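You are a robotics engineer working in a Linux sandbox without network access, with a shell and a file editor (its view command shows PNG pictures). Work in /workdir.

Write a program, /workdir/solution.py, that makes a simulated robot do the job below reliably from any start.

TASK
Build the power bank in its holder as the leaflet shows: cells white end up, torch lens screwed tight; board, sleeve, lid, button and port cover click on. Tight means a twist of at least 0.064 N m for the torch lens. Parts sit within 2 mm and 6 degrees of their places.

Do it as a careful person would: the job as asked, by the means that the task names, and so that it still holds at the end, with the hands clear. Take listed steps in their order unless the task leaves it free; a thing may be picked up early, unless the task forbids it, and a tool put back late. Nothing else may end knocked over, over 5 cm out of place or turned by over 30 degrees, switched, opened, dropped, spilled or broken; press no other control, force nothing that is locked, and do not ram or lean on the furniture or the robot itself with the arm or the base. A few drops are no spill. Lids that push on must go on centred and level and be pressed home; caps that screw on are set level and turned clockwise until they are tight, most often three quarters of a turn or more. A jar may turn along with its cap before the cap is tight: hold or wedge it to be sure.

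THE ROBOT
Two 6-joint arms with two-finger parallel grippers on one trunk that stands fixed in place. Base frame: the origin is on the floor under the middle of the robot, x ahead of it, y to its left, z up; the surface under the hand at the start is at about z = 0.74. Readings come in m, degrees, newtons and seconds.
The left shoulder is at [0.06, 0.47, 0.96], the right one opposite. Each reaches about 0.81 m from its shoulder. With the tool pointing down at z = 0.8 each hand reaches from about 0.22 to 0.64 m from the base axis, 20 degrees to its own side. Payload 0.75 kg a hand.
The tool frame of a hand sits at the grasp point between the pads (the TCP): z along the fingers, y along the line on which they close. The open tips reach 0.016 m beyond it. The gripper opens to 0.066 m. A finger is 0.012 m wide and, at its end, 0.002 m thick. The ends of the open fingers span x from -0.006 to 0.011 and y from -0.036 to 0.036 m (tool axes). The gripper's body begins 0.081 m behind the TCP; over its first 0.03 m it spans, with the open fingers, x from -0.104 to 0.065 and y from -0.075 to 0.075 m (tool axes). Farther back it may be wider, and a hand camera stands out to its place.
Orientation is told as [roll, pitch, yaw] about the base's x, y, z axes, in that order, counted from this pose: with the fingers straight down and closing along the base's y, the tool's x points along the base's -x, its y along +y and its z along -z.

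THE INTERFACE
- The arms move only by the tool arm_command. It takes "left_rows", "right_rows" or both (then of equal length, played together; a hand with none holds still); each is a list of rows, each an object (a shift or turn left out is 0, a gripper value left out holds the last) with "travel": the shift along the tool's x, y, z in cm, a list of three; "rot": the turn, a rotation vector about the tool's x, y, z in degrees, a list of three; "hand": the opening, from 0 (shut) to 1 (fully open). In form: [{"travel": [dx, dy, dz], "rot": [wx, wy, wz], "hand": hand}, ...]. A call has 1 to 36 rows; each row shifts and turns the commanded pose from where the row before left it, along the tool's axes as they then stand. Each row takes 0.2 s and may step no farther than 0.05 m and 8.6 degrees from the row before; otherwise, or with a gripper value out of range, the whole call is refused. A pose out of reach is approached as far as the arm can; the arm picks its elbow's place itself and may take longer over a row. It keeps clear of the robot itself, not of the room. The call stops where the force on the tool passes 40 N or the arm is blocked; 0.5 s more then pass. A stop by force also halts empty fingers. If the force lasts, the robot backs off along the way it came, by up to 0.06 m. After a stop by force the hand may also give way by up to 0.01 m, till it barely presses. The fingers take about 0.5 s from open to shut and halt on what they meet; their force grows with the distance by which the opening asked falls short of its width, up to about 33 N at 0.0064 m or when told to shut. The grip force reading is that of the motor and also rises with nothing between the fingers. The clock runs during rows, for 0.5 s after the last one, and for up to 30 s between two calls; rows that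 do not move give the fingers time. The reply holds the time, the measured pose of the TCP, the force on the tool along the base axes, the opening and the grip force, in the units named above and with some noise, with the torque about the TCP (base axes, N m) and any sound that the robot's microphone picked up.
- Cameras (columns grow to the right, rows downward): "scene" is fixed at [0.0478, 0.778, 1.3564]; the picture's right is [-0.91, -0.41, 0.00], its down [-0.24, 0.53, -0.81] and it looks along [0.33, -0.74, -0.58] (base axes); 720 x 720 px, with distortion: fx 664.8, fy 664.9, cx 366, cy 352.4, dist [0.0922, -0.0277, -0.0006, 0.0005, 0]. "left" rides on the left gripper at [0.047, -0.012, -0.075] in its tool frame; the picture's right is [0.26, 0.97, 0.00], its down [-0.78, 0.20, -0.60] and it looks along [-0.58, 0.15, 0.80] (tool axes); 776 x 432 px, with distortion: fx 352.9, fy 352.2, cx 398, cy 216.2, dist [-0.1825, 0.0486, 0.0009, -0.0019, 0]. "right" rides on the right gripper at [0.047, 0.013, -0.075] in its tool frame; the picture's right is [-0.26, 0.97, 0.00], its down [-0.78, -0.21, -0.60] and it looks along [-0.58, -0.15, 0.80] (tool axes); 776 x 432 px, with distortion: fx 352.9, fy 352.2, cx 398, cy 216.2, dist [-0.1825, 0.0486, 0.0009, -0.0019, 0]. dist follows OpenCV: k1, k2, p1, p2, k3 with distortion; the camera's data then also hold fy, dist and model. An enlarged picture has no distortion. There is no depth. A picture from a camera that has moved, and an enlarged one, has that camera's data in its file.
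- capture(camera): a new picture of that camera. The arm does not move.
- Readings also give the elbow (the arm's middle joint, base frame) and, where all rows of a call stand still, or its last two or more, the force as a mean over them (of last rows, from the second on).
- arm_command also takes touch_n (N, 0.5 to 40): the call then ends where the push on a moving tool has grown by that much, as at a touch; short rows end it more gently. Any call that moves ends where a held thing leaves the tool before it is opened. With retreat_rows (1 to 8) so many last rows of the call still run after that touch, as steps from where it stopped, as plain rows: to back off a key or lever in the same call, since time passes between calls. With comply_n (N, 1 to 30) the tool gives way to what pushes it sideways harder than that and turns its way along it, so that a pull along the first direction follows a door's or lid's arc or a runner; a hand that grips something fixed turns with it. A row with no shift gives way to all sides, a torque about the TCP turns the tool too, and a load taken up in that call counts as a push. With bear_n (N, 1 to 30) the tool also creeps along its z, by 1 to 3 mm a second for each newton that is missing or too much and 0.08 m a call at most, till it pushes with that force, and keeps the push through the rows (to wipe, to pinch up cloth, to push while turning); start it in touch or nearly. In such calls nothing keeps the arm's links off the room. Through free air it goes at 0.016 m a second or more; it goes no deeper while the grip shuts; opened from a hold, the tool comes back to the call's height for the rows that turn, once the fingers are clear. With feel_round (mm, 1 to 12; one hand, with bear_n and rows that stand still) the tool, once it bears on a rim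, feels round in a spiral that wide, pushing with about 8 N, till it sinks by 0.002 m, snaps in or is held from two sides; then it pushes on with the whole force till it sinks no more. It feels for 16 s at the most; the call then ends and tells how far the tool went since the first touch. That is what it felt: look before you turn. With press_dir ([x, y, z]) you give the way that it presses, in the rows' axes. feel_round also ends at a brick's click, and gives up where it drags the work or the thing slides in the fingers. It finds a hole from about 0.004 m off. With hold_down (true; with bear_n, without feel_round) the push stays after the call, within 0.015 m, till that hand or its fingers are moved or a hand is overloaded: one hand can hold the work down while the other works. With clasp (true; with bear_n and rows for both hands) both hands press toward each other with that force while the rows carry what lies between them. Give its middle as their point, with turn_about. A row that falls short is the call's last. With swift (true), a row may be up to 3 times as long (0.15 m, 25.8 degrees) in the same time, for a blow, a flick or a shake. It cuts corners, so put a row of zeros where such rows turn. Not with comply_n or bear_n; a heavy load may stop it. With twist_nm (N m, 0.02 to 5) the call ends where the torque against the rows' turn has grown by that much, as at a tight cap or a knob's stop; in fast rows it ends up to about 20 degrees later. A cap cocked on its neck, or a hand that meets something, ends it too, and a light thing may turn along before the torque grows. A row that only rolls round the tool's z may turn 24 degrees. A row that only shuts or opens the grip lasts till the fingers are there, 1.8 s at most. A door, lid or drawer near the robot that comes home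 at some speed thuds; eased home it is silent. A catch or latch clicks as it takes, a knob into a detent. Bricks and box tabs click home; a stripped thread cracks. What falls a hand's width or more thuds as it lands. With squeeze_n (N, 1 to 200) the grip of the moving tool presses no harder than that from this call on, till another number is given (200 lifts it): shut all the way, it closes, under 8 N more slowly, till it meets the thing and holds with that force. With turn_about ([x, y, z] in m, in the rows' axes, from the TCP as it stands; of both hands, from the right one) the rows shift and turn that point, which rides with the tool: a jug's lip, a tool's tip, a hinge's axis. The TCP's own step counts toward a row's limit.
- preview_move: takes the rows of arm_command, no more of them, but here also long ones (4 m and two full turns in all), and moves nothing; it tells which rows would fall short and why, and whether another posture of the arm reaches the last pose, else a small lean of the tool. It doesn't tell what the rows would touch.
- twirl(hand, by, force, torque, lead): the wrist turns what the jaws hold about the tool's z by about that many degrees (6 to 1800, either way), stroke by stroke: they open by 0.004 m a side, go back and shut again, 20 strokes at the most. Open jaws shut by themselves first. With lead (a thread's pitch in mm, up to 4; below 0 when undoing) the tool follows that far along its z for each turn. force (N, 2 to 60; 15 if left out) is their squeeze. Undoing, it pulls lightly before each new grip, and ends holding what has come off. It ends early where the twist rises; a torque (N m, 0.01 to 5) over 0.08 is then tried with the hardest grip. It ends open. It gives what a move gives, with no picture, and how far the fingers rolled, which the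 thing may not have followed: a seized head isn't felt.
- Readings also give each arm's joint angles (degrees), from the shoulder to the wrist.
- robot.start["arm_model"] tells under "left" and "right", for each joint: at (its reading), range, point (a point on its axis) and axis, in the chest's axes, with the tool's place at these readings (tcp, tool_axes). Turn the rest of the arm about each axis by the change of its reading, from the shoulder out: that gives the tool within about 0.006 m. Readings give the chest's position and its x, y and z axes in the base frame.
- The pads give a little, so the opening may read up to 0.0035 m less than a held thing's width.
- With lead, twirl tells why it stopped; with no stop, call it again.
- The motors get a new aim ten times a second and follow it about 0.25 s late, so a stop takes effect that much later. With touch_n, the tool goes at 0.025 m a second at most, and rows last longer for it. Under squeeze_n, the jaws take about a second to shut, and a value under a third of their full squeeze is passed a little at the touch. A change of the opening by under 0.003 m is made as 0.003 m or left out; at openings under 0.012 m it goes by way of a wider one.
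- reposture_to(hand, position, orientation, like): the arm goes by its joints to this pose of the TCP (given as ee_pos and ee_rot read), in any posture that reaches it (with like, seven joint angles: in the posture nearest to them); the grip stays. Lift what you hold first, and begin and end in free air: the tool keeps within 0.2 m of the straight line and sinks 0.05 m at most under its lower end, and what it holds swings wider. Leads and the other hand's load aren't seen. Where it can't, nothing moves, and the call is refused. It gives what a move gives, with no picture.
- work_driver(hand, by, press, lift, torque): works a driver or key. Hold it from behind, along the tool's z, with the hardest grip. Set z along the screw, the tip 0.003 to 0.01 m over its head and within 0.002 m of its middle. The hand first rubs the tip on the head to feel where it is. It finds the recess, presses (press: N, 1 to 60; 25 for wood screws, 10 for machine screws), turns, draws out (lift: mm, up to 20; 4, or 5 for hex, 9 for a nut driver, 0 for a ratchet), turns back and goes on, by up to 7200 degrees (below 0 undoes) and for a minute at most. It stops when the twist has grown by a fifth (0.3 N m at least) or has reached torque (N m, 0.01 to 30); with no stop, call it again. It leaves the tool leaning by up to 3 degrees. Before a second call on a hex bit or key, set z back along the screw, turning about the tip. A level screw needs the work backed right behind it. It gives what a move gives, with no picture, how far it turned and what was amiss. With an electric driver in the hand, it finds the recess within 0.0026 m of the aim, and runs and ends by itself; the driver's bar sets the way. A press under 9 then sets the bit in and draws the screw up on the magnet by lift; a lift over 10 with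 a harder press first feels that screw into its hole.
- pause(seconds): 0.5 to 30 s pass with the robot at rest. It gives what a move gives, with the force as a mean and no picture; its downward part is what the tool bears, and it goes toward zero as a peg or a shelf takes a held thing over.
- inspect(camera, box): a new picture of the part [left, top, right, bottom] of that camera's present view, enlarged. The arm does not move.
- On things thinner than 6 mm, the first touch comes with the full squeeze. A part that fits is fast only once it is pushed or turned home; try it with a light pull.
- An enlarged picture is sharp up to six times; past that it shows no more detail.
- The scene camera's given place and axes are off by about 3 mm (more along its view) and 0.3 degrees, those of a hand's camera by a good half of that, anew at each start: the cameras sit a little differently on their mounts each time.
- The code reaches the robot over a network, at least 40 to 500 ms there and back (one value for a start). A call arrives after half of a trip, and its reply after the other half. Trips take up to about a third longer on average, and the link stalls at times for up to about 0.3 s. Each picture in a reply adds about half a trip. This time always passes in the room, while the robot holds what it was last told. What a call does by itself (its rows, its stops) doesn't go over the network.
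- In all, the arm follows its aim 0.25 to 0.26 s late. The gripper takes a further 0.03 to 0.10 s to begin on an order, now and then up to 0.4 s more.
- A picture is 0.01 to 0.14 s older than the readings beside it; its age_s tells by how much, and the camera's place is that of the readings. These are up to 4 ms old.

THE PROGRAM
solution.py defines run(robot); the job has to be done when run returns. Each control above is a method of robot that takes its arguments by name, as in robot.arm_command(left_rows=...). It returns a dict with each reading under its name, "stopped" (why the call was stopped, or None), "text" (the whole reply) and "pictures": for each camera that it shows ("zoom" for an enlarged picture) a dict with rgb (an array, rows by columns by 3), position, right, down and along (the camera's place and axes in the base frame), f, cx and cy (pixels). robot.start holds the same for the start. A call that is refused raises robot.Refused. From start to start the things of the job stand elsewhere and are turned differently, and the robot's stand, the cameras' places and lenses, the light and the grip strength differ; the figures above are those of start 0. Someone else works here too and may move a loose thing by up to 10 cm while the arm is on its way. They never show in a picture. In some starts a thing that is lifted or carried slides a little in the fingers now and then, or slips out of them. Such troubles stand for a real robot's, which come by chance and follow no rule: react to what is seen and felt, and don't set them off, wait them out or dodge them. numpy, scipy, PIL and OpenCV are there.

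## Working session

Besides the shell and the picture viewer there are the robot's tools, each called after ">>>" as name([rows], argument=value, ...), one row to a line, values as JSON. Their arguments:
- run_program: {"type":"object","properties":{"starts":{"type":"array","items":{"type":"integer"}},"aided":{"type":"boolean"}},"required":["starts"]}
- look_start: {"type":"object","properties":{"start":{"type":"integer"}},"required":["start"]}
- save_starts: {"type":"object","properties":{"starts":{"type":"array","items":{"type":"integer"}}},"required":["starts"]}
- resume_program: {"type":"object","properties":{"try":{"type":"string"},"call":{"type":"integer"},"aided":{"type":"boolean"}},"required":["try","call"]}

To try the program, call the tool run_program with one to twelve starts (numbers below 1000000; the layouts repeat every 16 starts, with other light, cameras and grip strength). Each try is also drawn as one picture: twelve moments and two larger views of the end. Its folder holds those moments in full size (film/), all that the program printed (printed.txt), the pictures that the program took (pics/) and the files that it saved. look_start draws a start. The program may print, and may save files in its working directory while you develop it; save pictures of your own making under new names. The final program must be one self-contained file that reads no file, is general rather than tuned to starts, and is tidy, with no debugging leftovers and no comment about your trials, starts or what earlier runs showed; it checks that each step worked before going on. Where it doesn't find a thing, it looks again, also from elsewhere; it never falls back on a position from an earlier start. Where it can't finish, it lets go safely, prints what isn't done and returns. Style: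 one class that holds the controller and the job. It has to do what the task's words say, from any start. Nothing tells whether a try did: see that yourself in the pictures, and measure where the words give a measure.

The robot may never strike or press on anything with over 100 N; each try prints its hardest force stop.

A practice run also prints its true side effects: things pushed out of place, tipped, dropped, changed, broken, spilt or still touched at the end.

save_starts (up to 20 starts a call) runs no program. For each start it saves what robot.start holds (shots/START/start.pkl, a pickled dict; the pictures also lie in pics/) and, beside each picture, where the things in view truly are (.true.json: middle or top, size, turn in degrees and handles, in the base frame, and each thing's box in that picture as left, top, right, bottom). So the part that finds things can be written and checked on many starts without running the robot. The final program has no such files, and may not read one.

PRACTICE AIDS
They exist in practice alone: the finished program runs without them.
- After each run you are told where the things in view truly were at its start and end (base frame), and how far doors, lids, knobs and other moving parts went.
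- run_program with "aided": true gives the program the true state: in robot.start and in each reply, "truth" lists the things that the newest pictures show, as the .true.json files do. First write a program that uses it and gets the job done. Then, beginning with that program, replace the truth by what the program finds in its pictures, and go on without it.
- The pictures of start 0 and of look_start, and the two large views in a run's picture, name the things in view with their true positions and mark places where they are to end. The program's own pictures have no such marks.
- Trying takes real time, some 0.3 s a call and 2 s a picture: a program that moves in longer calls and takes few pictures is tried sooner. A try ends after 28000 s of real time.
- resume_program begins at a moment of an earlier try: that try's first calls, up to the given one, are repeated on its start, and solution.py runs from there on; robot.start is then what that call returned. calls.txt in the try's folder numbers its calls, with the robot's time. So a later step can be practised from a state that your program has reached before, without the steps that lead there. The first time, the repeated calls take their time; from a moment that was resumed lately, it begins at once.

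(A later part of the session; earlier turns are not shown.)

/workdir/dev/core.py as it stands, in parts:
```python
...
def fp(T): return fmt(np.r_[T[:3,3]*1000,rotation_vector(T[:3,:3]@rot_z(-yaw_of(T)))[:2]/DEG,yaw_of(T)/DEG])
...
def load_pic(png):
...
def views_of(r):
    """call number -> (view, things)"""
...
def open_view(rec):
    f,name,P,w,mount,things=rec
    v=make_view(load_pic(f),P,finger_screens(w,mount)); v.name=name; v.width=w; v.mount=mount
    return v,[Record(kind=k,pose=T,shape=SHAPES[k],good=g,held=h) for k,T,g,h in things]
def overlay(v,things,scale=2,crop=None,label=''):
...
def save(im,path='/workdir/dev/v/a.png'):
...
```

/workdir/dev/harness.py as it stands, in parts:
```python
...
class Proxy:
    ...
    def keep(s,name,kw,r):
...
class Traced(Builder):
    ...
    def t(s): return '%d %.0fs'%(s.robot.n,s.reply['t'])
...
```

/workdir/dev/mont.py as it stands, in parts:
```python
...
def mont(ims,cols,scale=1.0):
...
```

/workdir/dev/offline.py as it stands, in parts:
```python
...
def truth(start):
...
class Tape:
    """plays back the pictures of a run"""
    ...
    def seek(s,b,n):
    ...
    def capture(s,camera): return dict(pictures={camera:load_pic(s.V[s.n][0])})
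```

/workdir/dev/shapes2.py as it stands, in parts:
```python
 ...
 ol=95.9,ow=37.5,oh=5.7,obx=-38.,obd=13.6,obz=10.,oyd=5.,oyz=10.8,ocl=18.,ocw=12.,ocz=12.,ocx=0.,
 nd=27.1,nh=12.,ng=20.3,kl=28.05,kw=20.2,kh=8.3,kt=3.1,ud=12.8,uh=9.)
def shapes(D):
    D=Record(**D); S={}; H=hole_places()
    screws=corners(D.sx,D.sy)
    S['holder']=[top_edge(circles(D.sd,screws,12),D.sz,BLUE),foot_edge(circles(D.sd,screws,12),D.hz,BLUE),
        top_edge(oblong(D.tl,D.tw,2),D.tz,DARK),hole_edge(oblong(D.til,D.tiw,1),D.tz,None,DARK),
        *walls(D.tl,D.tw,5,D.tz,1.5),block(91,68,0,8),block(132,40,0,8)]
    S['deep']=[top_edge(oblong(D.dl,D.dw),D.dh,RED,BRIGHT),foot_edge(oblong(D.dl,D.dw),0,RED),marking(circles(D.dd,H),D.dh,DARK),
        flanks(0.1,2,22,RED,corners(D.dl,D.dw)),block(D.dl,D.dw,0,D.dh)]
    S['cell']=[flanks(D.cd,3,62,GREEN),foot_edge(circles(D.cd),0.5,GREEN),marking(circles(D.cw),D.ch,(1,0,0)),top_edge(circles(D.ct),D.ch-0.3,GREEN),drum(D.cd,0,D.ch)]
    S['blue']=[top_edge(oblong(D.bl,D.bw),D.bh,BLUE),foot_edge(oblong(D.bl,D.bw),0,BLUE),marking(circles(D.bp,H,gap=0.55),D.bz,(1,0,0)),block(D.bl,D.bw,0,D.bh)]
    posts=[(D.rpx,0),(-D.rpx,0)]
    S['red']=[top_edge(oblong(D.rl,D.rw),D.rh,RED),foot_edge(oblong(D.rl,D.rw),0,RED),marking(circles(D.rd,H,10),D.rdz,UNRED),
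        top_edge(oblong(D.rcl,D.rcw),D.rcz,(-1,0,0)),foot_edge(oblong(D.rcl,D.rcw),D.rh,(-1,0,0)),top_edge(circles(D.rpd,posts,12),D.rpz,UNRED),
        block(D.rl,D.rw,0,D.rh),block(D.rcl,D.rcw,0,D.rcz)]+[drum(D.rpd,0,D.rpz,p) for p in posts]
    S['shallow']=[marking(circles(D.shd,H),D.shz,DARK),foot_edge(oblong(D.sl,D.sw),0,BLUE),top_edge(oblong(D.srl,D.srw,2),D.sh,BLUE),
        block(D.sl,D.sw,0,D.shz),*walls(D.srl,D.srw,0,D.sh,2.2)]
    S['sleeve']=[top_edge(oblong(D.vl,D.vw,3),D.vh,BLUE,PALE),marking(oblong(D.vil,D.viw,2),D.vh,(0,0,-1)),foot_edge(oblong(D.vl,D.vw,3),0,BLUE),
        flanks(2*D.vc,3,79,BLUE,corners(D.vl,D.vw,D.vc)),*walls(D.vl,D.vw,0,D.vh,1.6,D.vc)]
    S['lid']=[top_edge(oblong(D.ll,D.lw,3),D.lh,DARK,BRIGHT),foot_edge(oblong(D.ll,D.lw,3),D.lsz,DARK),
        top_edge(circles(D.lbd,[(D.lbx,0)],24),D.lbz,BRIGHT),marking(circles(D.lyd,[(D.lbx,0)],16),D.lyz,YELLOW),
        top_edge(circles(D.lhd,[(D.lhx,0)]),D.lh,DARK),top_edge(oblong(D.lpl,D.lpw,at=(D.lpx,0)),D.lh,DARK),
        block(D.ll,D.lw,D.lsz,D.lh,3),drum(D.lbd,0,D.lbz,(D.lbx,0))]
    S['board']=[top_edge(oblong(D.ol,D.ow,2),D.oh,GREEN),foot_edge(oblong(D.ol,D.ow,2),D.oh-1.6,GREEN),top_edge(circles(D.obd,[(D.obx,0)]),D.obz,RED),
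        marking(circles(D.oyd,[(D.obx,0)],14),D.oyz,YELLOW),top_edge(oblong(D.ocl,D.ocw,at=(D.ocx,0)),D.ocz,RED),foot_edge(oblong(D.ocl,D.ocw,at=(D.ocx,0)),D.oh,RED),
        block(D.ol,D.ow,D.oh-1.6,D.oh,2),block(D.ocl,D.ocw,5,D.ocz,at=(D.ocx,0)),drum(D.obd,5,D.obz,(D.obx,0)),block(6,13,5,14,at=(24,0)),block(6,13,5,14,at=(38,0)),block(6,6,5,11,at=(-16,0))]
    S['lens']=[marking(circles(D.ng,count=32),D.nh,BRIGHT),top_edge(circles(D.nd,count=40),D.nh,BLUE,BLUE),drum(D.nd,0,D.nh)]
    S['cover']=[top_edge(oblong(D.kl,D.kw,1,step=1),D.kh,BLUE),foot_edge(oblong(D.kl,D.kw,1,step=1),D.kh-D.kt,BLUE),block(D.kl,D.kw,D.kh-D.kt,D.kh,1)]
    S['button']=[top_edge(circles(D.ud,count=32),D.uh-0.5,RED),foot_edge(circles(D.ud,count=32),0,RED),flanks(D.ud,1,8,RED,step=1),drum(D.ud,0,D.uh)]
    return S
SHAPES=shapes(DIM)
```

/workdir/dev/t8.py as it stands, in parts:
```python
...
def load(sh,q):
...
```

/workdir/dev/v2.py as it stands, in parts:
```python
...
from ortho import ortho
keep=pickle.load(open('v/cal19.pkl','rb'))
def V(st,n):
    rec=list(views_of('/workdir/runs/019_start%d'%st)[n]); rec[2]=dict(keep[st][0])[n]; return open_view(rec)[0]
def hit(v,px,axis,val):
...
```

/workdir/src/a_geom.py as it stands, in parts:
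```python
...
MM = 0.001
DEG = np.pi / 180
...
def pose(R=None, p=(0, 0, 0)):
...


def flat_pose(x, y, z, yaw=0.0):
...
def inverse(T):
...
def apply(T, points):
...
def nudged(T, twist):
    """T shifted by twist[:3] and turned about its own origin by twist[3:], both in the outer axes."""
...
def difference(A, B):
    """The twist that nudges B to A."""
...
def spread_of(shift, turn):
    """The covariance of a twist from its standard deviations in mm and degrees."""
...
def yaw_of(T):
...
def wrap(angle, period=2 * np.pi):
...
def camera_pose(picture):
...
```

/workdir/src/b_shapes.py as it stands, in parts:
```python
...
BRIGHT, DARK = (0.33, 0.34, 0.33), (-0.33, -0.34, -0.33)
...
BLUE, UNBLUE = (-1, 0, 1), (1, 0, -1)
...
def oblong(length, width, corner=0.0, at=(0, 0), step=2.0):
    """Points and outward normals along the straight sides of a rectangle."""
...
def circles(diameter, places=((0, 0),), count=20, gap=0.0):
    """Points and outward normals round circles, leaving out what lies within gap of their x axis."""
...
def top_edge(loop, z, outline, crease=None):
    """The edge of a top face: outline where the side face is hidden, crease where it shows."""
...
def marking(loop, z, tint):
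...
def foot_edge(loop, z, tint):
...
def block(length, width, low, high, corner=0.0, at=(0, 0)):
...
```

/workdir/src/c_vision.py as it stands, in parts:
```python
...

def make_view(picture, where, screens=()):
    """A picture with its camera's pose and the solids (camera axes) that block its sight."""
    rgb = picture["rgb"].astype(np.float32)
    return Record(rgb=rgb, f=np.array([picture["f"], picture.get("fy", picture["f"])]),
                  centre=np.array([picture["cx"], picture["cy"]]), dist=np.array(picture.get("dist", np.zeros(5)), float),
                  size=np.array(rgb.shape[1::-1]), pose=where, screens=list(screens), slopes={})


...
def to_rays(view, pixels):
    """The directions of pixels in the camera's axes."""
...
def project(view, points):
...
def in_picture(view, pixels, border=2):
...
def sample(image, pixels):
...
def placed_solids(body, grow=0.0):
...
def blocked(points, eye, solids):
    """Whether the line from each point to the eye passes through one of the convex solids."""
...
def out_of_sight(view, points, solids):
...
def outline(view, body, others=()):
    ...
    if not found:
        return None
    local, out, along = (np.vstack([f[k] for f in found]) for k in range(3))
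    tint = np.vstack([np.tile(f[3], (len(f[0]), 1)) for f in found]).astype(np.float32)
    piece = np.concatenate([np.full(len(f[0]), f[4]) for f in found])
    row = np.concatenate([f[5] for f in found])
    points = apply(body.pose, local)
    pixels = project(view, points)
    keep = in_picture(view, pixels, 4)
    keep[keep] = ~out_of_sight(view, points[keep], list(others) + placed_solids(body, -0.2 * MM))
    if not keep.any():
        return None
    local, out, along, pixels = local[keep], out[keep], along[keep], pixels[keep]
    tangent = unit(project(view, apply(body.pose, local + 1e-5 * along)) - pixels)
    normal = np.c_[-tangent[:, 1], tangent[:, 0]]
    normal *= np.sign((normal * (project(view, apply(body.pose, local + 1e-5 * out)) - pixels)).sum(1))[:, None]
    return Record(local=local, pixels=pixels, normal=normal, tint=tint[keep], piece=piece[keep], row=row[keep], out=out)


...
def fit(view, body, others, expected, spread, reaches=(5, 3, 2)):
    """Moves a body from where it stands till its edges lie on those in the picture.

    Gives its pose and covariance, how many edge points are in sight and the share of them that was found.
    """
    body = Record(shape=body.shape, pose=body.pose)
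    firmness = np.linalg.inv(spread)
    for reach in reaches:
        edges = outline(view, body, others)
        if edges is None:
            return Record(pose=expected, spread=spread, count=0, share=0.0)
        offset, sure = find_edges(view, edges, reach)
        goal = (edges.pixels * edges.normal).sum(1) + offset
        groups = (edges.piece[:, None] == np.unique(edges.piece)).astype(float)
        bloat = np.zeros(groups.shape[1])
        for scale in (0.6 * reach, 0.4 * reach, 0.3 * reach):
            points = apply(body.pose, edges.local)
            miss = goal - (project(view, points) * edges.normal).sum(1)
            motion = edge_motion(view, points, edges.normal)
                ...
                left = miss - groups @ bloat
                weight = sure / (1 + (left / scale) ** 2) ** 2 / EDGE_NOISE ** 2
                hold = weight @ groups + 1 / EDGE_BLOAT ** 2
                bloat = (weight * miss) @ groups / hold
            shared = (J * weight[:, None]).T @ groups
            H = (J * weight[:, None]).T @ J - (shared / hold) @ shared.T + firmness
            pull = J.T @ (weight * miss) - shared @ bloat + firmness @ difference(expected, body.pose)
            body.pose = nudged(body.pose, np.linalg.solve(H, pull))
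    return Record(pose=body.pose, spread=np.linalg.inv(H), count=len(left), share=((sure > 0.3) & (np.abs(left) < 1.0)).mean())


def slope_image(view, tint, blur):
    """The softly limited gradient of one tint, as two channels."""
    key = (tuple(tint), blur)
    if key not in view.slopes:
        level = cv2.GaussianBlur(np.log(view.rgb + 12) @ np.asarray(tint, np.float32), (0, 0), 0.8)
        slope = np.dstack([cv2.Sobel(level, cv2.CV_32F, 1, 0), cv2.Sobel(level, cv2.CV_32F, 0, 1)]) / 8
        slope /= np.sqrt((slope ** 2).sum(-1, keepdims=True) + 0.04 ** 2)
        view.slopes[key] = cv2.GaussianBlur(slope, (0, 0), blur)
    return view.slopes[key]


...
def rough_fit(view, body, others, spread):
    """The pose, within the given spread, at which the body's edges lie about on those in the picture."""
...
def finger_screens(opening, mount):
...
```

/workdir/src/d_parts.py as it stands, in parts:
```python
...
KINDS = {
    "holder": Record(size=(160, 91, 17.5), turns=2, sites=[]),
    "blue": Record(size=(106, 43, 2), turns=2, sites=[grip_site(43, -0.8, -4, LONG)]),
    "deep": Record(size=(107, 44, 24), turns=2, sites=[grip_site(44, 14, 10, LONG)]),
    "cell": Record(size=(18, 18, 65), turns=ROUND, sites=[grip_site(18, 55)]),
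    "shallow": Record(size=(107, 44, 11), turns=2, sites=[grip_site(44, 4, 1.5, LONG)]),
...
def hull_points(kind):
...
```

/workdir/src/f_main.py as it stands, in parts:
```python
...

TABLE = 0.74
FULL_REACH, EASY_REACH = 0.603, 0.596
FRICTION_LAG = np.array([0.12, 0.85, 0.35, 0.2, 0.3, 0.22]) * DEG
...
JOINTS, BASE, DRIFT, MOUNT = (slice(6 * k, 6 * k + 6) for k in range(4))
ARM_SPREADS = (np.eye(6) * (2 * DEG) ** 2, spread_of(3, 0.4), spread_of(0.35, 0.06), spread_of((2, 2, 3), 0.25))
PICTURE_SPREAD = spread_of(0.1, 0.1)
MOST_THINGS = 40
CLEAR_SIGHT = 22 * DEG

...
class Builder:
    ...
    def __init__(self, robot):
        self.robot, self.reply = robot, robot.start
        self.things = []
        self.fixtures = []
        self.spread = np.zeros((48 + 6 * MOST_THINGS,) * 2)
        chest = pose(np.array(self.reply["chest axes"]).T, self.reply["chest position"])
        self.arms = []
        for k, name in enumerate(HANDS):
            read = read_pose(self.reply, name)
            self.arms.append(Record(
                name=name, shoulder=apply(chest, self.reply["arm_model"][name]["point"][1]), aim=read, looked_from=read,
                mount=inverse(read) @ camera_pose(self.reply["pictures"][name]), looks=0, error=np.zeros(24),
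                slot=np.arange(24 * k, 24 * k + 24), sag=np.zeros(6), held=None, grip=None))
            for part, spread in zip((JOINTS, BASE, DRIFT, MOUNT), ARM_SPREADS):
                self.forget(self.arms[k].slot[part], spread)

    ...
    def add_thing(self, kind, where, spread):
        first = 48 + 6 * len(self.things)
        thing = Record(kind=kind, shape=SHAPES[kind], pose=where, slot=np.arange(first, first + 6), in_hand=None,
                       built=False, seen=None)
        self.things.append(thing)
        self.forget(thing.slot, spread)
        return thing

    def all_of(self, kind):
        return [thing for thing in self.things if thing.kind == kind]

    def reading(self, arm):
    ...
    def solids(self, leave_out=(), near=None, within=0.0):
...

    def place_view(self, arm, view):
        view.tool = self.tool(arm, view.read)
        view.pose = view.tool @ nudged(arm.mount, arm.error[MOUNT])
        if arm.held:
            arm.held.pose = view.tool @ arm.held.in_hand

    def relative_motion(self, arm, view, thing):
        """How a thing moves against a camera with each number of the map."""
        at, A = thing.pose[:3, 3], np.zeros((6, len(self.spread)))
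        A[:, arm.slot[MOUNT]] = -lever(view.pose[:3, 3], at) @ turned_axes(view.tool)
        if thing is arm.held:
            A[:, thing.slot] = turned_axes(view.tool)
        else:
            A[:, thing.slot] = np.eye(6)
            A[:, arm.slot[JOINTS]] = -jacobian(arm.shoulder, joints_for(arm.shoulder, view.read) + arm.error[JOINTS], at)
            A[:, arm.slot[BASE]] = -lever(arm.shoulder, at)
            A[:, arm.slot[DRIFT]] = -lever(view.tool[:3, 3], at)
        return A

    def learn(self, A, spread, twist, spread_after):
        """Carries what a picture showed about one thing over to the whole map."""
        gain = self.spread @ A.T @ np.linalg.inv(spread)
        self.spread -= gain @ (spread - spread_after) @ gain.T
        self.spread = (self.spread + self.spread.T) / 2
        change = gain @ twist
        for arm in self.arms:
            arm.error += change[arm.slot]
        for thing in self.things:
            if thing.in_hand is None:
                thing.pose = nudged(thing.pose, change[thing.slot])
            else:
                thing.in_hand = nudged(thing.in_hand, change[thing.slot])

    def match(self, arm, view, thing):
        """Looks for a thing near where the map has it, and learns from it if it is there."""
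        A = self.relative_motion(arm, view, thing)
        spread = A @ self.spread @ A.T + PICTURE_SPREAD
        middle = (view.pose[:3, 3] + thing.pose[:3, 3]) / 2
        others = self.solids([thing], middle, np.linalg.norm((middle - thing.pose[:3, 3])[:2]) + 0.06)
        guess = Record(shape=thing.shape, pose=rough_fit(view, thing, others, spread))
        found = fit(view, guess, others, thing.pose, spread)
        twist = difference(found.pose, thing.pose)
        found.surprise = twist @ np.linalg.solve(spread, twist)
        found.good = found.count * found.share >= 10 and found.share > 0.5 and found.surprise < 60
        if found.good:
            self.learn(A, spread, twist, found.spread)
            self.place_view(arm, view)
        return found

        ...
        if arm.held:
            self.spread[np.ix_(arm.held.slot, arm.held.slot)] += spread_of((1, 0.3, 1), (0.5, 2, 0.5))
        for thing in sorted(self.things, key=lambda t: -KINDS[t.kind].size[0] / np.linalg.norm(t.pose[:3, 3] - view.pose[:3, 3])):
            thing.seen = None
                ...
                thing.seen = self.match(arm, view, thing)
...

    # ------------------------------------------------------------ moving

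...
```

View /workdir/dev/v/a.png

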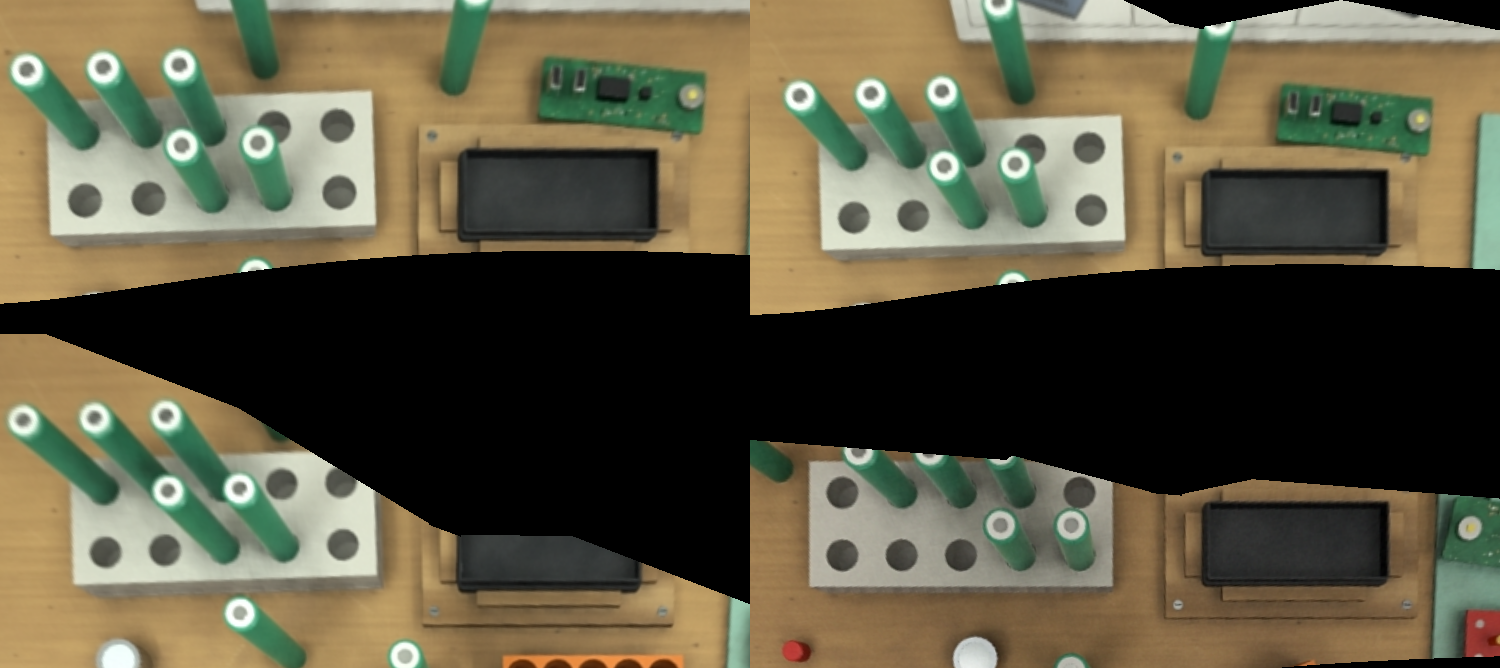

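```bash
cd /workdir; cat > src/e_find.py <<'EOF'


# ---------------------------------------------------------------- finding things by colour

TABLE = 0.74
PLAN_STEP = 0.002
PLAN = np.stack(np.meshgrid(np.arange(0.12, 0.86, PLAN_STEP), np.arange(-0.64, 0.64, PLAN_STEP), indexing="ij"), -1)

# Log brightness, red over green and green over blue, against the table's wood, with their tolerances.
COLOURS = {
    "wood": ((-0.1, 0.0, 0.0), (0.3, 0.055, 0.075)),
    "blue": ((-0.3, -0.53, -0.78), (0.35, 0.12, 0.14)),
    "red": ((-0.3, 0.73, -0.25), (0.4, 0.2, 0.16)),
    "orange": ((-0.4, 0.38, 0.3), (0.6, 0.13, 0.2)),
    "green": ((-0.5, -0.82, -0.08), (0.45, 0.2, 0.12)),
    "white": ((0.55, -0.24, -0.35), (0.2, 0.08, 0.08)),
    "pale": ((0.25, -0.24, -0.33), (0.25, 0.07, 0.08)),
    "grey": ((0.0, -0.28, -0.45), (0.25, 0.07, 0.09)),
    "navy": ((-1.1, -0.5, -0.72), (0.5, 0.17, 0.17)),
    "black": ((-1.1, -0.25, -0.41), (0.4, 0.1, 0.11)),
}


def wood_colour(views):
    """The log colour of the table, which fills most of the upper part of these pictures."""
    level = np.log(np.vstack([view.rgb[:140:3, ::3].reshape(-1, 3) for view in views]) + 8)
    wood = np.log([158, 125, 84])
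    for width in (0.2, 0.1, 0.06):
        hue = np.diff(level - wood, axis=1)
        near = (np.abs(hue) < width).all(1) & (np.abs((level - wood).mean(1)) < 0.6)
        if near.any():
            wood = np.median(level[near], axis=0)
    return wood


def colour_match(view, colour):
    """For each pixel how well it has the colour (0 to 1), and whether the fingers leave it free."""
    if "free" not in view.cache:
        coarse = np.stack(np.meshgrid(np.arange(2, view.size[0], 4.0), np.arange(2, view.size[1], 4.0)), -1)
        free = ~blocked(to_rays(view, coarse).reshape(-1, 3), np.zeros(3), view.screens).reshape(coarse.shape[:2])
        view.cache["free"] = cv2.resize(free.astype(np.float32), tuple(map(int, view.size)))
        level = np.log(cv2.GaussianBlur(view.rgb, (0, 0), 0.7) + 8) - view.wood
        view.cache["colour"] = np.dstack([level.mean(-1), -np.diff(level, axis=-1)]).astype(np.float32)
    centre, tolerance = np.float32(COLOURS[colour])
    distance = (((view.cache["colour"] - centre) / tolerance) ** 2).sum(-1)
    return np.dstack([view.cache["free"] / (1 + (distance / 5) ** 2), view.cache["free"]])


def from_above(view, colour, height):
    """The colour's match and the visibility over the plan of the table, for what lies at a height above it."""
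    coarse = PLAN[1::5, 1::5] + PLAN_STEP
    pixels = project(view, np.dstack([coarse, np.full(coarse.shape[:2], TABLE + height)])).astype(np.float32)
    pixels = cv2.resize(pixels, (5 * pixels.shape[1], 5 * pixels.shape[0]))[:PLAN.shape[0], :PLAN.shape[1]]
    return cv2.remap(colour_match(view, colour), pixels, None, cv2.INTER_LINEAR, borderMode=cv2.BORDER_CONSTANT, borderValue=0)


def footprint(length, width, yaw, is_round=False):
    """A mask over the plan's grid, sizes in mm."""
    radius = int(np.hypot(length, width) * MM / PLAN_STEP / 2) + 1
    x, y = np.meshgrid(*[np.arange(-radius, radius + 1) * PLAN_STEP / MM] * 2, indexing="ij")
    along, across = np.cos(yaw) * x + np.sin(yaw) * y, np.cos(yaw) * y - np.sin(yaw) * x
    outside = np.hypot(x, y) - length / 2 if is_round else np.maximum(np.abs(along) - length / 2, np.abs(across) - width / 2)
    return np.clip(0.5 - outside * MM / PLAN_STEP, 0, 1).astype(np.float32)


def patches(view, sign, most):
    """The places and turns at which a picture best shows a sign: patches of colour at given heights."""
    layers = [from_above(view, colour, height * MM) for colour, height, _, _ in sign.patches]
    rows, columns = np.nonzero(layers[0][..., 0] > 0.5)
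    if len(rows) < 5:
        return []
    box = np.s_[max(rows.min() - 40, 0):rows.max() + 40, max(columns.min() - 40, 0):columns.max() + 40]
    is_round = all(length == width for _, _, length, width in sign.patches)
    yaws = [0.0] if is_round else np.arange(0, np.pi, 10 * DEG)
    scores = np.zeros((len(yaws),) + layers[0][box].shape[:2], np.float32)
    for layer, (_, _, length, width) in zip(layers, sign.patches):
        for score, yaw in zip(scores, yaws):
            inner, outer = footprint(length, width, yaw, is_round), footprint(length + 12, width + 12, yaw, is_round)
            inner = np.pad(inner, (len(outer) - len(inner)) // 2)
            kernel = inner / inner.sum() - 0.6 * (outer - inner) / (outer - inner).sum()
            score += cv2.filter2D(layer[box][..., 0], -1, kernel, borderType=cv2.BORDER_CONSTANT) / len(layers)
    best, found = scores.max(0), []
    while len(found) < most and best.max() > 0.2:
        at = np.unravel_index(best.argmax(), best.shape)
        found.append(Record(score=best[at], place=PLAN[box][at], yaw=yaws[scores[(slice(None),) + at].argmax()]))
        best[np.linalg.norm(PLAN[box] - found[-1].place, axis=-1) < 0.75 * sign.patches[0][3] * MM] = 0
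    return found


def sign(*patches, foot=0.0, rise=1.5, tilt=1.0, posture=None):
    """How a thing shows from above: (colour, height, length, width) of its patches, and how it may stand, in mm and degrees."""
    return Record(patches=patches, posture=pose(None, (0, 0, foot * MM)) if posture is None else posture,
                  spread=spread_of((30, 30, rise), (tilt, tilt, 8)))


SIGNS = {
    "holder": [sign(("black", 14, 111, 48), rise=0.1, tilt=0.1)],
    "deep": [sign(("orange", 22, 107, 44))],
    "blue": [sign(("blue", 12, 106, 43), foot=11, rise=5)],
    "red": [sign(("red", 12, 100, 38), foot=11, rise=5)],
    "shallow": [sign(("white", 10, 107, 44))],
    "rack": [sign(("pale", 22, 182, 76), rise=0.3, tilt=0.3)],
    "sleeve": [sign(("navy", 78, 114, 51), ("navy", 6, 114, 51))],
    "lid": [sign(("black", 13, 114, 51))],
    "board": [sign(("green", 9, 96, 38), foot=3, rise=4, tilt=3)],
    "cell": [sign(("white", 67, 14, 14), ("green", 45, 18, 18), ("green", 28, 18, 18), foot=2, rise=2.5, tilt=0.7)],
    "lens": [sign(("white", 12, 22, 22))],
    "button": [sign(("red", 7, 13, 13))],
    "cover": [sign(("grey", 8, 28, 20))],
}
EOF
python3 - <<'EOF'
p='/workdir/src/f_main.py'; s=open(p).read()
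s=s.replace("TABLE = 0.74\nFULL_REACH","FULL_REACH")
s=s.replace("sag=np.zeros(6), held","sag=np.zeros(6), wood=None, held")
s=s.replace('''        first = 48 + 6 * len(self.things)
''','''        first = min(set(range(48, len(self.spread), 6)) - {thing.slot[0] for thing in self.things})
''')
s=s.replace('''    def all_of(self, kind):''','''    def remove(self, thing):
        self.things = [other for other in self.things if other is not thing]

    def all_of(self, kind):''')
a=s.index("    def match(self"); b=s.index("    # ------------------------------------------------------------ moving")
s=s[:a]+'''    def examine(self, view, thing, search=True):
        """Fits a thing to a picture near where the map has it."""
        A = self.relative_motion(view, thing)
        spread = A @ self.spread @ A.T + PICTURE_SPREAD
        middle = (view.pose[:3, 3] + thing.pose[:3, 3]) / 2
        others = self.solids([thing], middle, np.linalg.norm((middle - thing.pose[:3, 3])[:2]) + 0.06)
        if search:
            found = fit(view, Record(shape=thing.shape, pose=rough_fit(view, thing, others, spread)), others, thing.pose, spread)
        else:
            found = fit(view, thing, others, thing.pose, spread, (7, 5, 3, 2))
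        found.motion, found.before, found.twist = A, spread, difference(found.pose, thing.pose)
        found.surprise = found.twist @ np.linalg.solve(spread, found.twist)
        doubt = np.sqrt(np.trace(spread[:3, :3])) > 0.008
        found.good = found.count * found.share >= (25 if doubt else 10) and found.share > (0.7 if doubt else 0.55) and found.surprise < 60
        return found

    def match(self, view, thing, search=True):
        """Looks for a thing near where the map has it, and learns from it if it is there."""
        if not in_picture(view, project(view, apply(thing.pose, hull_points(thing.kind)))).any():
            return None
        found = self.examine(view, thing, search)
        if found.good:
            self.learn(found)
            self.place_view(view)
        return found

    def turn_to(self, view):
        """Makes a picture the one that the map learns from; the hand's drift differs from place to place."""
        arm = view.arm
        way = difference(view.read, arm.looked_from)
        kept, drift = np.exp(-0.05 - np.linalg.norm(way[:3]) / 0.15 - np.linalg.norm(way[3:])), arm.slot[DRIFT]
        arm.looked_from = view.read
        arm.error[DRIFT] *= kept
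        self.spread[drift, :] *= kept
        self.spread[:, drift] *= kept
        self.spread[np.ix_(drift, drift)] += (1 - kept ** 2) * ARM_SPREADS[2]
        self.place_view(view)

    def picture(self, arm):
        picture = self.robot.capture(camera=arm.name)["pictures"][arm.name]
        arm.looks += 1
        arm.mount = nudged(arm.mount, difference(inverse(self.reading(arm)) @ camera_pose(picture), arm.mount) / arm.looks)
        view = make_view(picture, finger_screens(self.reply[arm.name + "_width"], nudged(arm.mount, arm.error[MOUNT])))
        view.arm, view.read, view.wood = arm, camera_pose(picture) @ inverse(arm.mount), arm.wood
        self.turn_to(view)
        return view

    def look(self, arm):
        """Takes a picture and brings the map into line with it."""
        view = self.picture(arm)
        if arm.held:
            self.spread[np.ix_(arm.held.slot, arm.held.slot)] += spread_of((1, 0.3, 1.5), (0.5, 2, 0.5))
        for thing in sorted(self.things, key=lambda t: -KINDS[t.kind].size[0] / np.linalg.norm(t.pose[:3, 3] - view.pose[:3, 3])):
            thing.seen = self.match(view, thing) if thing is arm.held or thing.in_hand is None else None
        return view

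    # ------------------------------------------------------------ finding

    def sightings(self, view, kind):
        """The things of a kind that a picture shows and the map hasn't."""
        self.place_view(view)
        sightings = []
        for sign in SIGNS[kind]:
            for patch in patches(view, sign, 12 if kind == "cell" else 3):
                for flip in (0, np.pi) if KINDS[kind].turns == 1 else (0,):
                    guess = flat_pose(*patch.place, TABLE, patch.yaw + flip) @ sign.posture
                    if self.taken(kind, guess):
                        continue
                    thing = self.add_thing(kind, guess, sign.spread)
                    found = self.examine(view, thing, search=False)
                    self.remove(thing)
                    merit = found.share ** 2 * found.count / (found.count + 0.3 * found.whole) * min(patch.score + 0.5, 1)
                    if found.good and found.surprise < 20 and found.count > 0.45 * found.whole:
                        sightings.append(Record(view=view, place=inverse(view.pose) @ found.pose, sign=sign, merit=merit))
        return sightings

    def taken(self, kind, where):
        middle = apply(where, (0, 0, KINDS[kind].size[2] * MM / 2))
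        return any(thing.in_hand is None and (thing.kind, kind) != ("rack", "cell")
                   and (np.abs(apply(inverse(thing.pose), middle)[:2]) < np.array(KINDS[thing.kind].size[:2]) * MM / 2 + 0.003).all()
                   for thing in self.things)

    def discover(self, views, kind):
        """Adds to the map what these pictures show best of a kind, till it has as many as there are."""
        sightings = [sighting for view in views for sighting in self.sightings(view, kind)]
        for sighting in sorted(sightings, key=lambda s: -s.merit):
            view = sighting.view
            self.turn_to(view)
            seen = view.pose @ sighting.place
            if sighting.merit < LEAST_MERIT or not self.missing(kind):
                break
            if self.taken(kind, seen):
                continue
            level = seen @ inverse(sighting.sign.posture)
            thing = self.add_thing(kind, flat_pose(*level[:2, 3], TABLE, yaw_of(level)) @ sighting.sign.posture, sighting.sign.spread)
            found = self.examine(view, thing, search=False)
            if not found.good:
                self.remove(thing)
                continue
            self.learn(found)
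            for other in sorted(views, key=lambda v: (v.arm is not view.arm, np.linalg.norm(difference(v.read, view.read))))[1:]:
                self.turn_to(other)
                self.match(other, thing)

    def missing(self, kind):
        return (10 if kind == "cell" else 1) - len(self.all_of(kind))

'''+s[b:]
s=s.replace('''    def place_view(self, arm, view):
''','''    def place_view(self, view):
        arm = view.arm
''').replace('''    def relative_motion(self, arm, view, thing):
        """How a thing moves against a camera with each number of the map."""
        at, A =''','''    def relative_motion(self, view, thing):
        """How a thing moves against a camera with each number of the map."""
        arm, at, A = view.arm,''')
s=s.replace('''    def learn(self, A, spread, twist, spread_after):''','''    def learn(self, found):''').replace('''        gain = self.spread @ A.T @ np.linalg.inv(spread)
        self.spread -= gain @ (spread - spread_after) @ gain.T''','''        gain = self.spread @ found.motion.T @ np.linalg.inv(found.before)
        self.spread -= gain @ (found.before - found.spread) @ gain.T''').replace("change = gain @ twist","change = gain @ found.twist")
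s=s.replace("MOST_THINGS = 40\n","MOST_THINGS = 28\nLEAST_MERIT = 0.35\n")
open(p,'w').write(s)
p='/workdir/src/c_vision.py'; s=open(p).read()
s=s.replace('''def make_view(picture, where, screens=()):
    """A picture with its camera's pose and the solids (camera axes) that block its sight."""''','''def make_view(picture, screens):
    """A picture with the solids (camera axes) that block its sight."""''').replace("pose=where, screens=list(screens), slopes={})","pose=None, screens=screens, cache={})").replace("view.slopes","view.cache")
s=s.replace('''    keep = in_picture(view, pixels, 4)
''','''    keep = ~blocked(points, view.pose[:3, 3], placed_solids(body, -0.2 * MM))
    whole = keep.sum()
    keep &= in_picture(view, pixels, 4)
''').replace("list(others) + placed_solids(body, -0.2 * MM))","others)").replace("row=row[keep], out=out)","row=row[keep], out=out, whole=whole)")
s=s.replace("count=0, share=0.0)","count=0, whole=1, share=0.0)").replace("count=len(left), share=","count=len(left), whole=edges.whole,\n                  share=")
open(p,'w').write(s)
p='/workdir/dev/core.py'; s=open(p).read()
s=s.replace("v=make_view(load_pic(f),P,finger_screens(w,mount));","v=make_view(load_pic(f),finger_screens(w,mount)); v.pose=P;")
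open(p,'w').write(s)
p='/workdir/dev/shapes2.py'; s=open(p).read()
s=s.replace(" nd=27.1,"," al=182.,aw=76.,ah=22.,ad=19.3,\n nd=27.1,")
s=s.replace("    S['lens']=","""    S['rack']=[top_edge(oblong(D.al,D.aw,step=4),D.ah,BLUE,BRIGHT),foot_edge(oblong(D.al,D.aw,step=4),0,BLUE),
        marking(circles(D.ad,[(36*i,19*j) for i in range(-2,3) for j in(1,-1)],10),D.ah,DARK),block(D.al,D.aw,0,D.ah)]
    S['lens']=""")
open(p,'w').write(s)
p='/workdir/src/d_parts.py'; s=open(p).read()
s=s.replace('''    "blue": Record''','''    "rack": Record(size=(182, 76, 22), turns=2, sites=[]),
    "blue": Record''')
open(p,'w').write(s)
EOF
cat > dev/v3.py <<'EOF'
from offline import *
import time
class B(Builder):
    def sightings(s,view,kind):
        r=super().sightings(view,kind); s.all+=r; return r
def one(d):
    st=int(d.split('start')[1]); tp=Tape(d); b=B(tp); views=[]; t0=time.time(); out=[]
    for n in list(tp.V)[:14]:
        arm=tp.seek(b,n); v=b.picture(arm); v.n=n; views.append(v)
    for arm in b.arms:
        arm.wood=wood_colour([v for v in views if v.arm is arm])
    for v in views: v.wood=v.arm.wood
    line=[]
    for kind in SIGNS:
        b.all=[]; b.discover(views,kind)
        for x in b.all: b.place_view(x.view); x.at=(x.view.pose@x.place)
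        mine=b.all_of(kind); near=lambda x,t: np.linalg.norm((x.at-t.pose)[:2,3])<0.012 and (KINDS[kind].turns!=1 or abs(wrap(yaw_of(x.at)-yaw_of(t.pose)))<1)
        good=[max([x.merit for x in b.all if near(x,t)],default=0) for t in mine]; bad=[x.merit for x in b.all if not any(near(x,t) for t in mine)]
        line.append('%s%s %.2f/%.2f'%(kind,'!!' if b.missing(kind) else '',min(good,default=0),max(bad,default=0)))
    err=[]
    for k,T in truth(st):
        e=min([np.linalg.norm((t.pose-T)[:2,3]) for t in b.all_of(k)],default=1); err.append(e*1000)
        if e>0.012: line.append('MISS %s %s'%(k,fp(T)))
        elif KINDS[k].turns==1 and abs(wrap(yaw_of(b.all_of(k)[0].pose)-yaw_of(T)))>1: line.append('FLIP '+k)
    print(st,'%.0fs'%(time.time()-t0),'err %.1f'%np.median(err),' '.join(line),flush=True)
    for v in views: b.place_view(v)
    pickle.dump(([(v.n,v.pose) for v in views],[(t.kind,t.pose) for t in b.things],[a.wood for a in b.arms]),open('/workdir/dev/v/det_%d.pkl'%st,'wb'))
if __name__=='__main__':
    from multiprocessing import Pool
    cv2.setNumThreads(1)
    ds=[d for p in sys.argv[1:] for d in sorted(glob.glob('/workdir/runs/'+p))]
    Pool(2).map(one,ds,1)
EOF
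cd dev; OMP_NUM_THREADS=1 OPENBLAS_NUM_THREADS=1 python3 v3.py '019_start2[13]'
```

```text
23 22s err 10.2 holder 0.77/0.58 deep 0.38/0.00 blue 0.77/0.00 red 0.77/0.00 shallow 0.76/0.00 rack!! 0.00/0.35 sleeve!! 0.00/0.27 lid 0.73/0.55 board 0.54/0.44 cell 0.46/0.00 lens 0.77/0.33 button 0.76/0.50 cover 0.77/0.56 MISS deep [469.0 100.0 740.0 0.0 0.0 -29.0] MISS sleeve [579.0 -298.0 740.0 0.0 0.0 176.0]
21 24s err 2.6 holder 0.72/0.61 deep 0.65/0.00 blue 0.77/0.00 red 0.77/0.00 shallow 0.77/0.39 rack!! 0.00/0.00 sleeve 0.39/0.39 lid 0.74/0.53 board 0.58/0.43 cell 0.49/0.36 lens 0.77/0.00 button 0.77/0.47 cover 0.77/0.40 FLIP sleeve
```

```bash
cd /workdir/dev; cat > v4.py <<'EOF'
from offline import *
def det_views(st,run='019'):
    poses,things,wood=pickle.load(open('/workdir/dev/v/det_%d.pkl'%st,'rb')); V=views_of(glob.glob('/workdir/runs/%s_start%d'%(run,st))[0]); out=[]
    for n,P in poses:
        v=open_view(V[n])[0]; v.pose=P; v.n=n; v.wood=wood[v.name=='right']; out.append(v)
    return out,[Record(kind=k,pose=T,shape=SHAPES[k]) for k,T in things]
if __name__=='__main__':
    ims=[]
    for a in sys.argv[1:]:
        st,k=map(int,a.split(':')); vs,th=det_views(st); ims.append(overlay(vs[k],th,2,(0,0,776,170),a))
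    save(mont(ims,1))
EOF
python3 v4.py 23:10 23:11 23:4 21:5
```

```text
(no output)
```

View /workdir/dev/v/a.png

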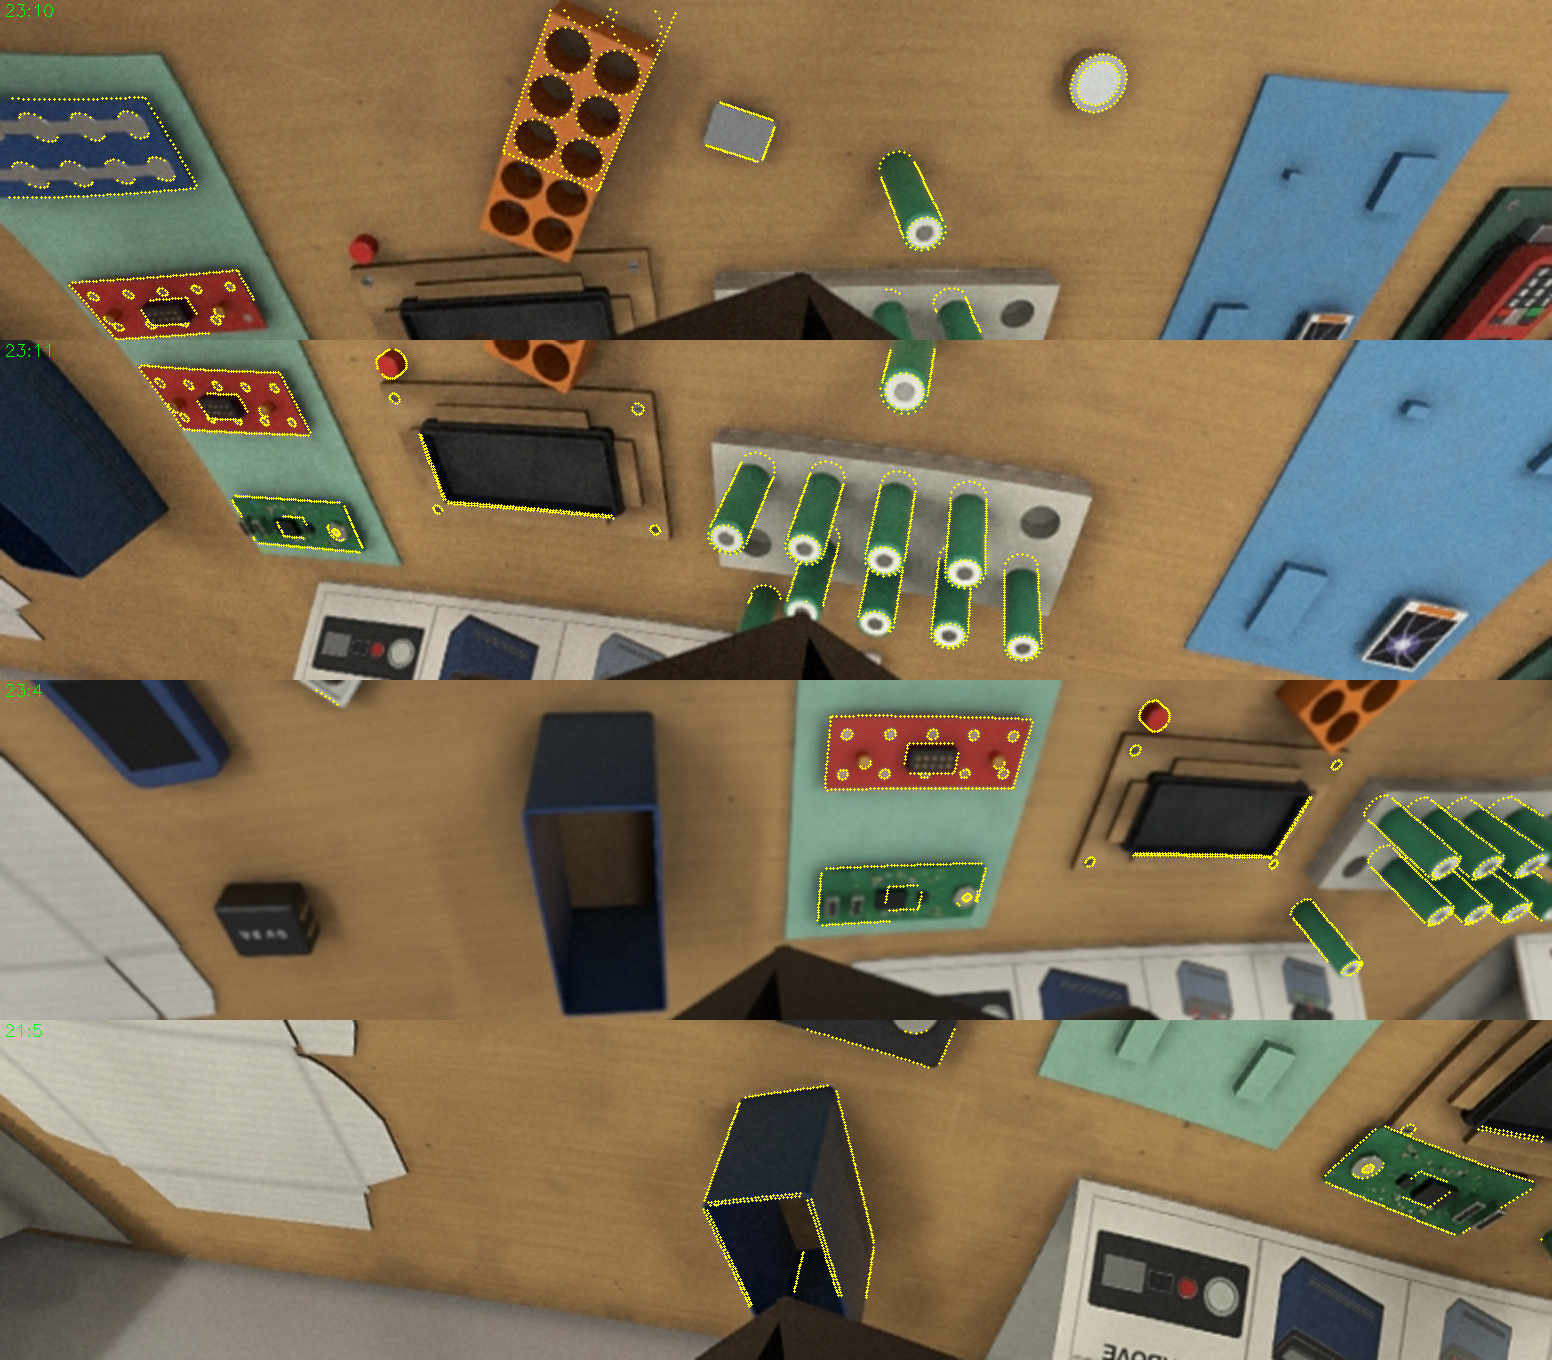

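```bash
cd /workdir/dev; cat > v5.py <<'EOF'
from offline import *
keep=pickle.load(open('v/cal19.pkl','rb')); ims=[]
for st in (16,26,23,19,24,20):
    T=[T for k,T in truth(st) if k=='sleeve'][0]; best=None
    for n,P in keep[st][0]:
        rec=list(views_of('/workdir/runs/019_start%d'%st)[n]); rec[2]=P; v=open_view(rec)[0]
        eye=apply(inverse(T),P[:3,3]); sg=np.sign(eye[1])
        G=np.stack([*np.meshgrid(np.arange(-60,60,.5),np.arange(84,-2,-.5))],-1); L=np.dstack([G[...,0],np.full(G.shape[:2],sg*25.6),G[...,1]])*MM
        W=apply(T,L); px=project(v,W); ok=in_picture(v,px)&~out_of_sight(v,W.reshape(-1,3),[]).reshape(px.shape[:2])
        sc=ok.mean()**4*abs(eye[1])/np.linalg.norm(eye)**2
        if best is None or sc>best[0]: best=(sc,sample(v.rgb,px)*ok[...,None],sg)
    im=np.clip(best[1]*3,0,255).astype(np.uint8)[:,:,::-1].copy(); cv2.putText(im,'%d side %d'%(st,best[2]),(4,16),0,0.5,(0,255,0),1); ims.append(im)
save(mont(ims,6))
EOF
python3 v5.py
```

```text
(no output)
```

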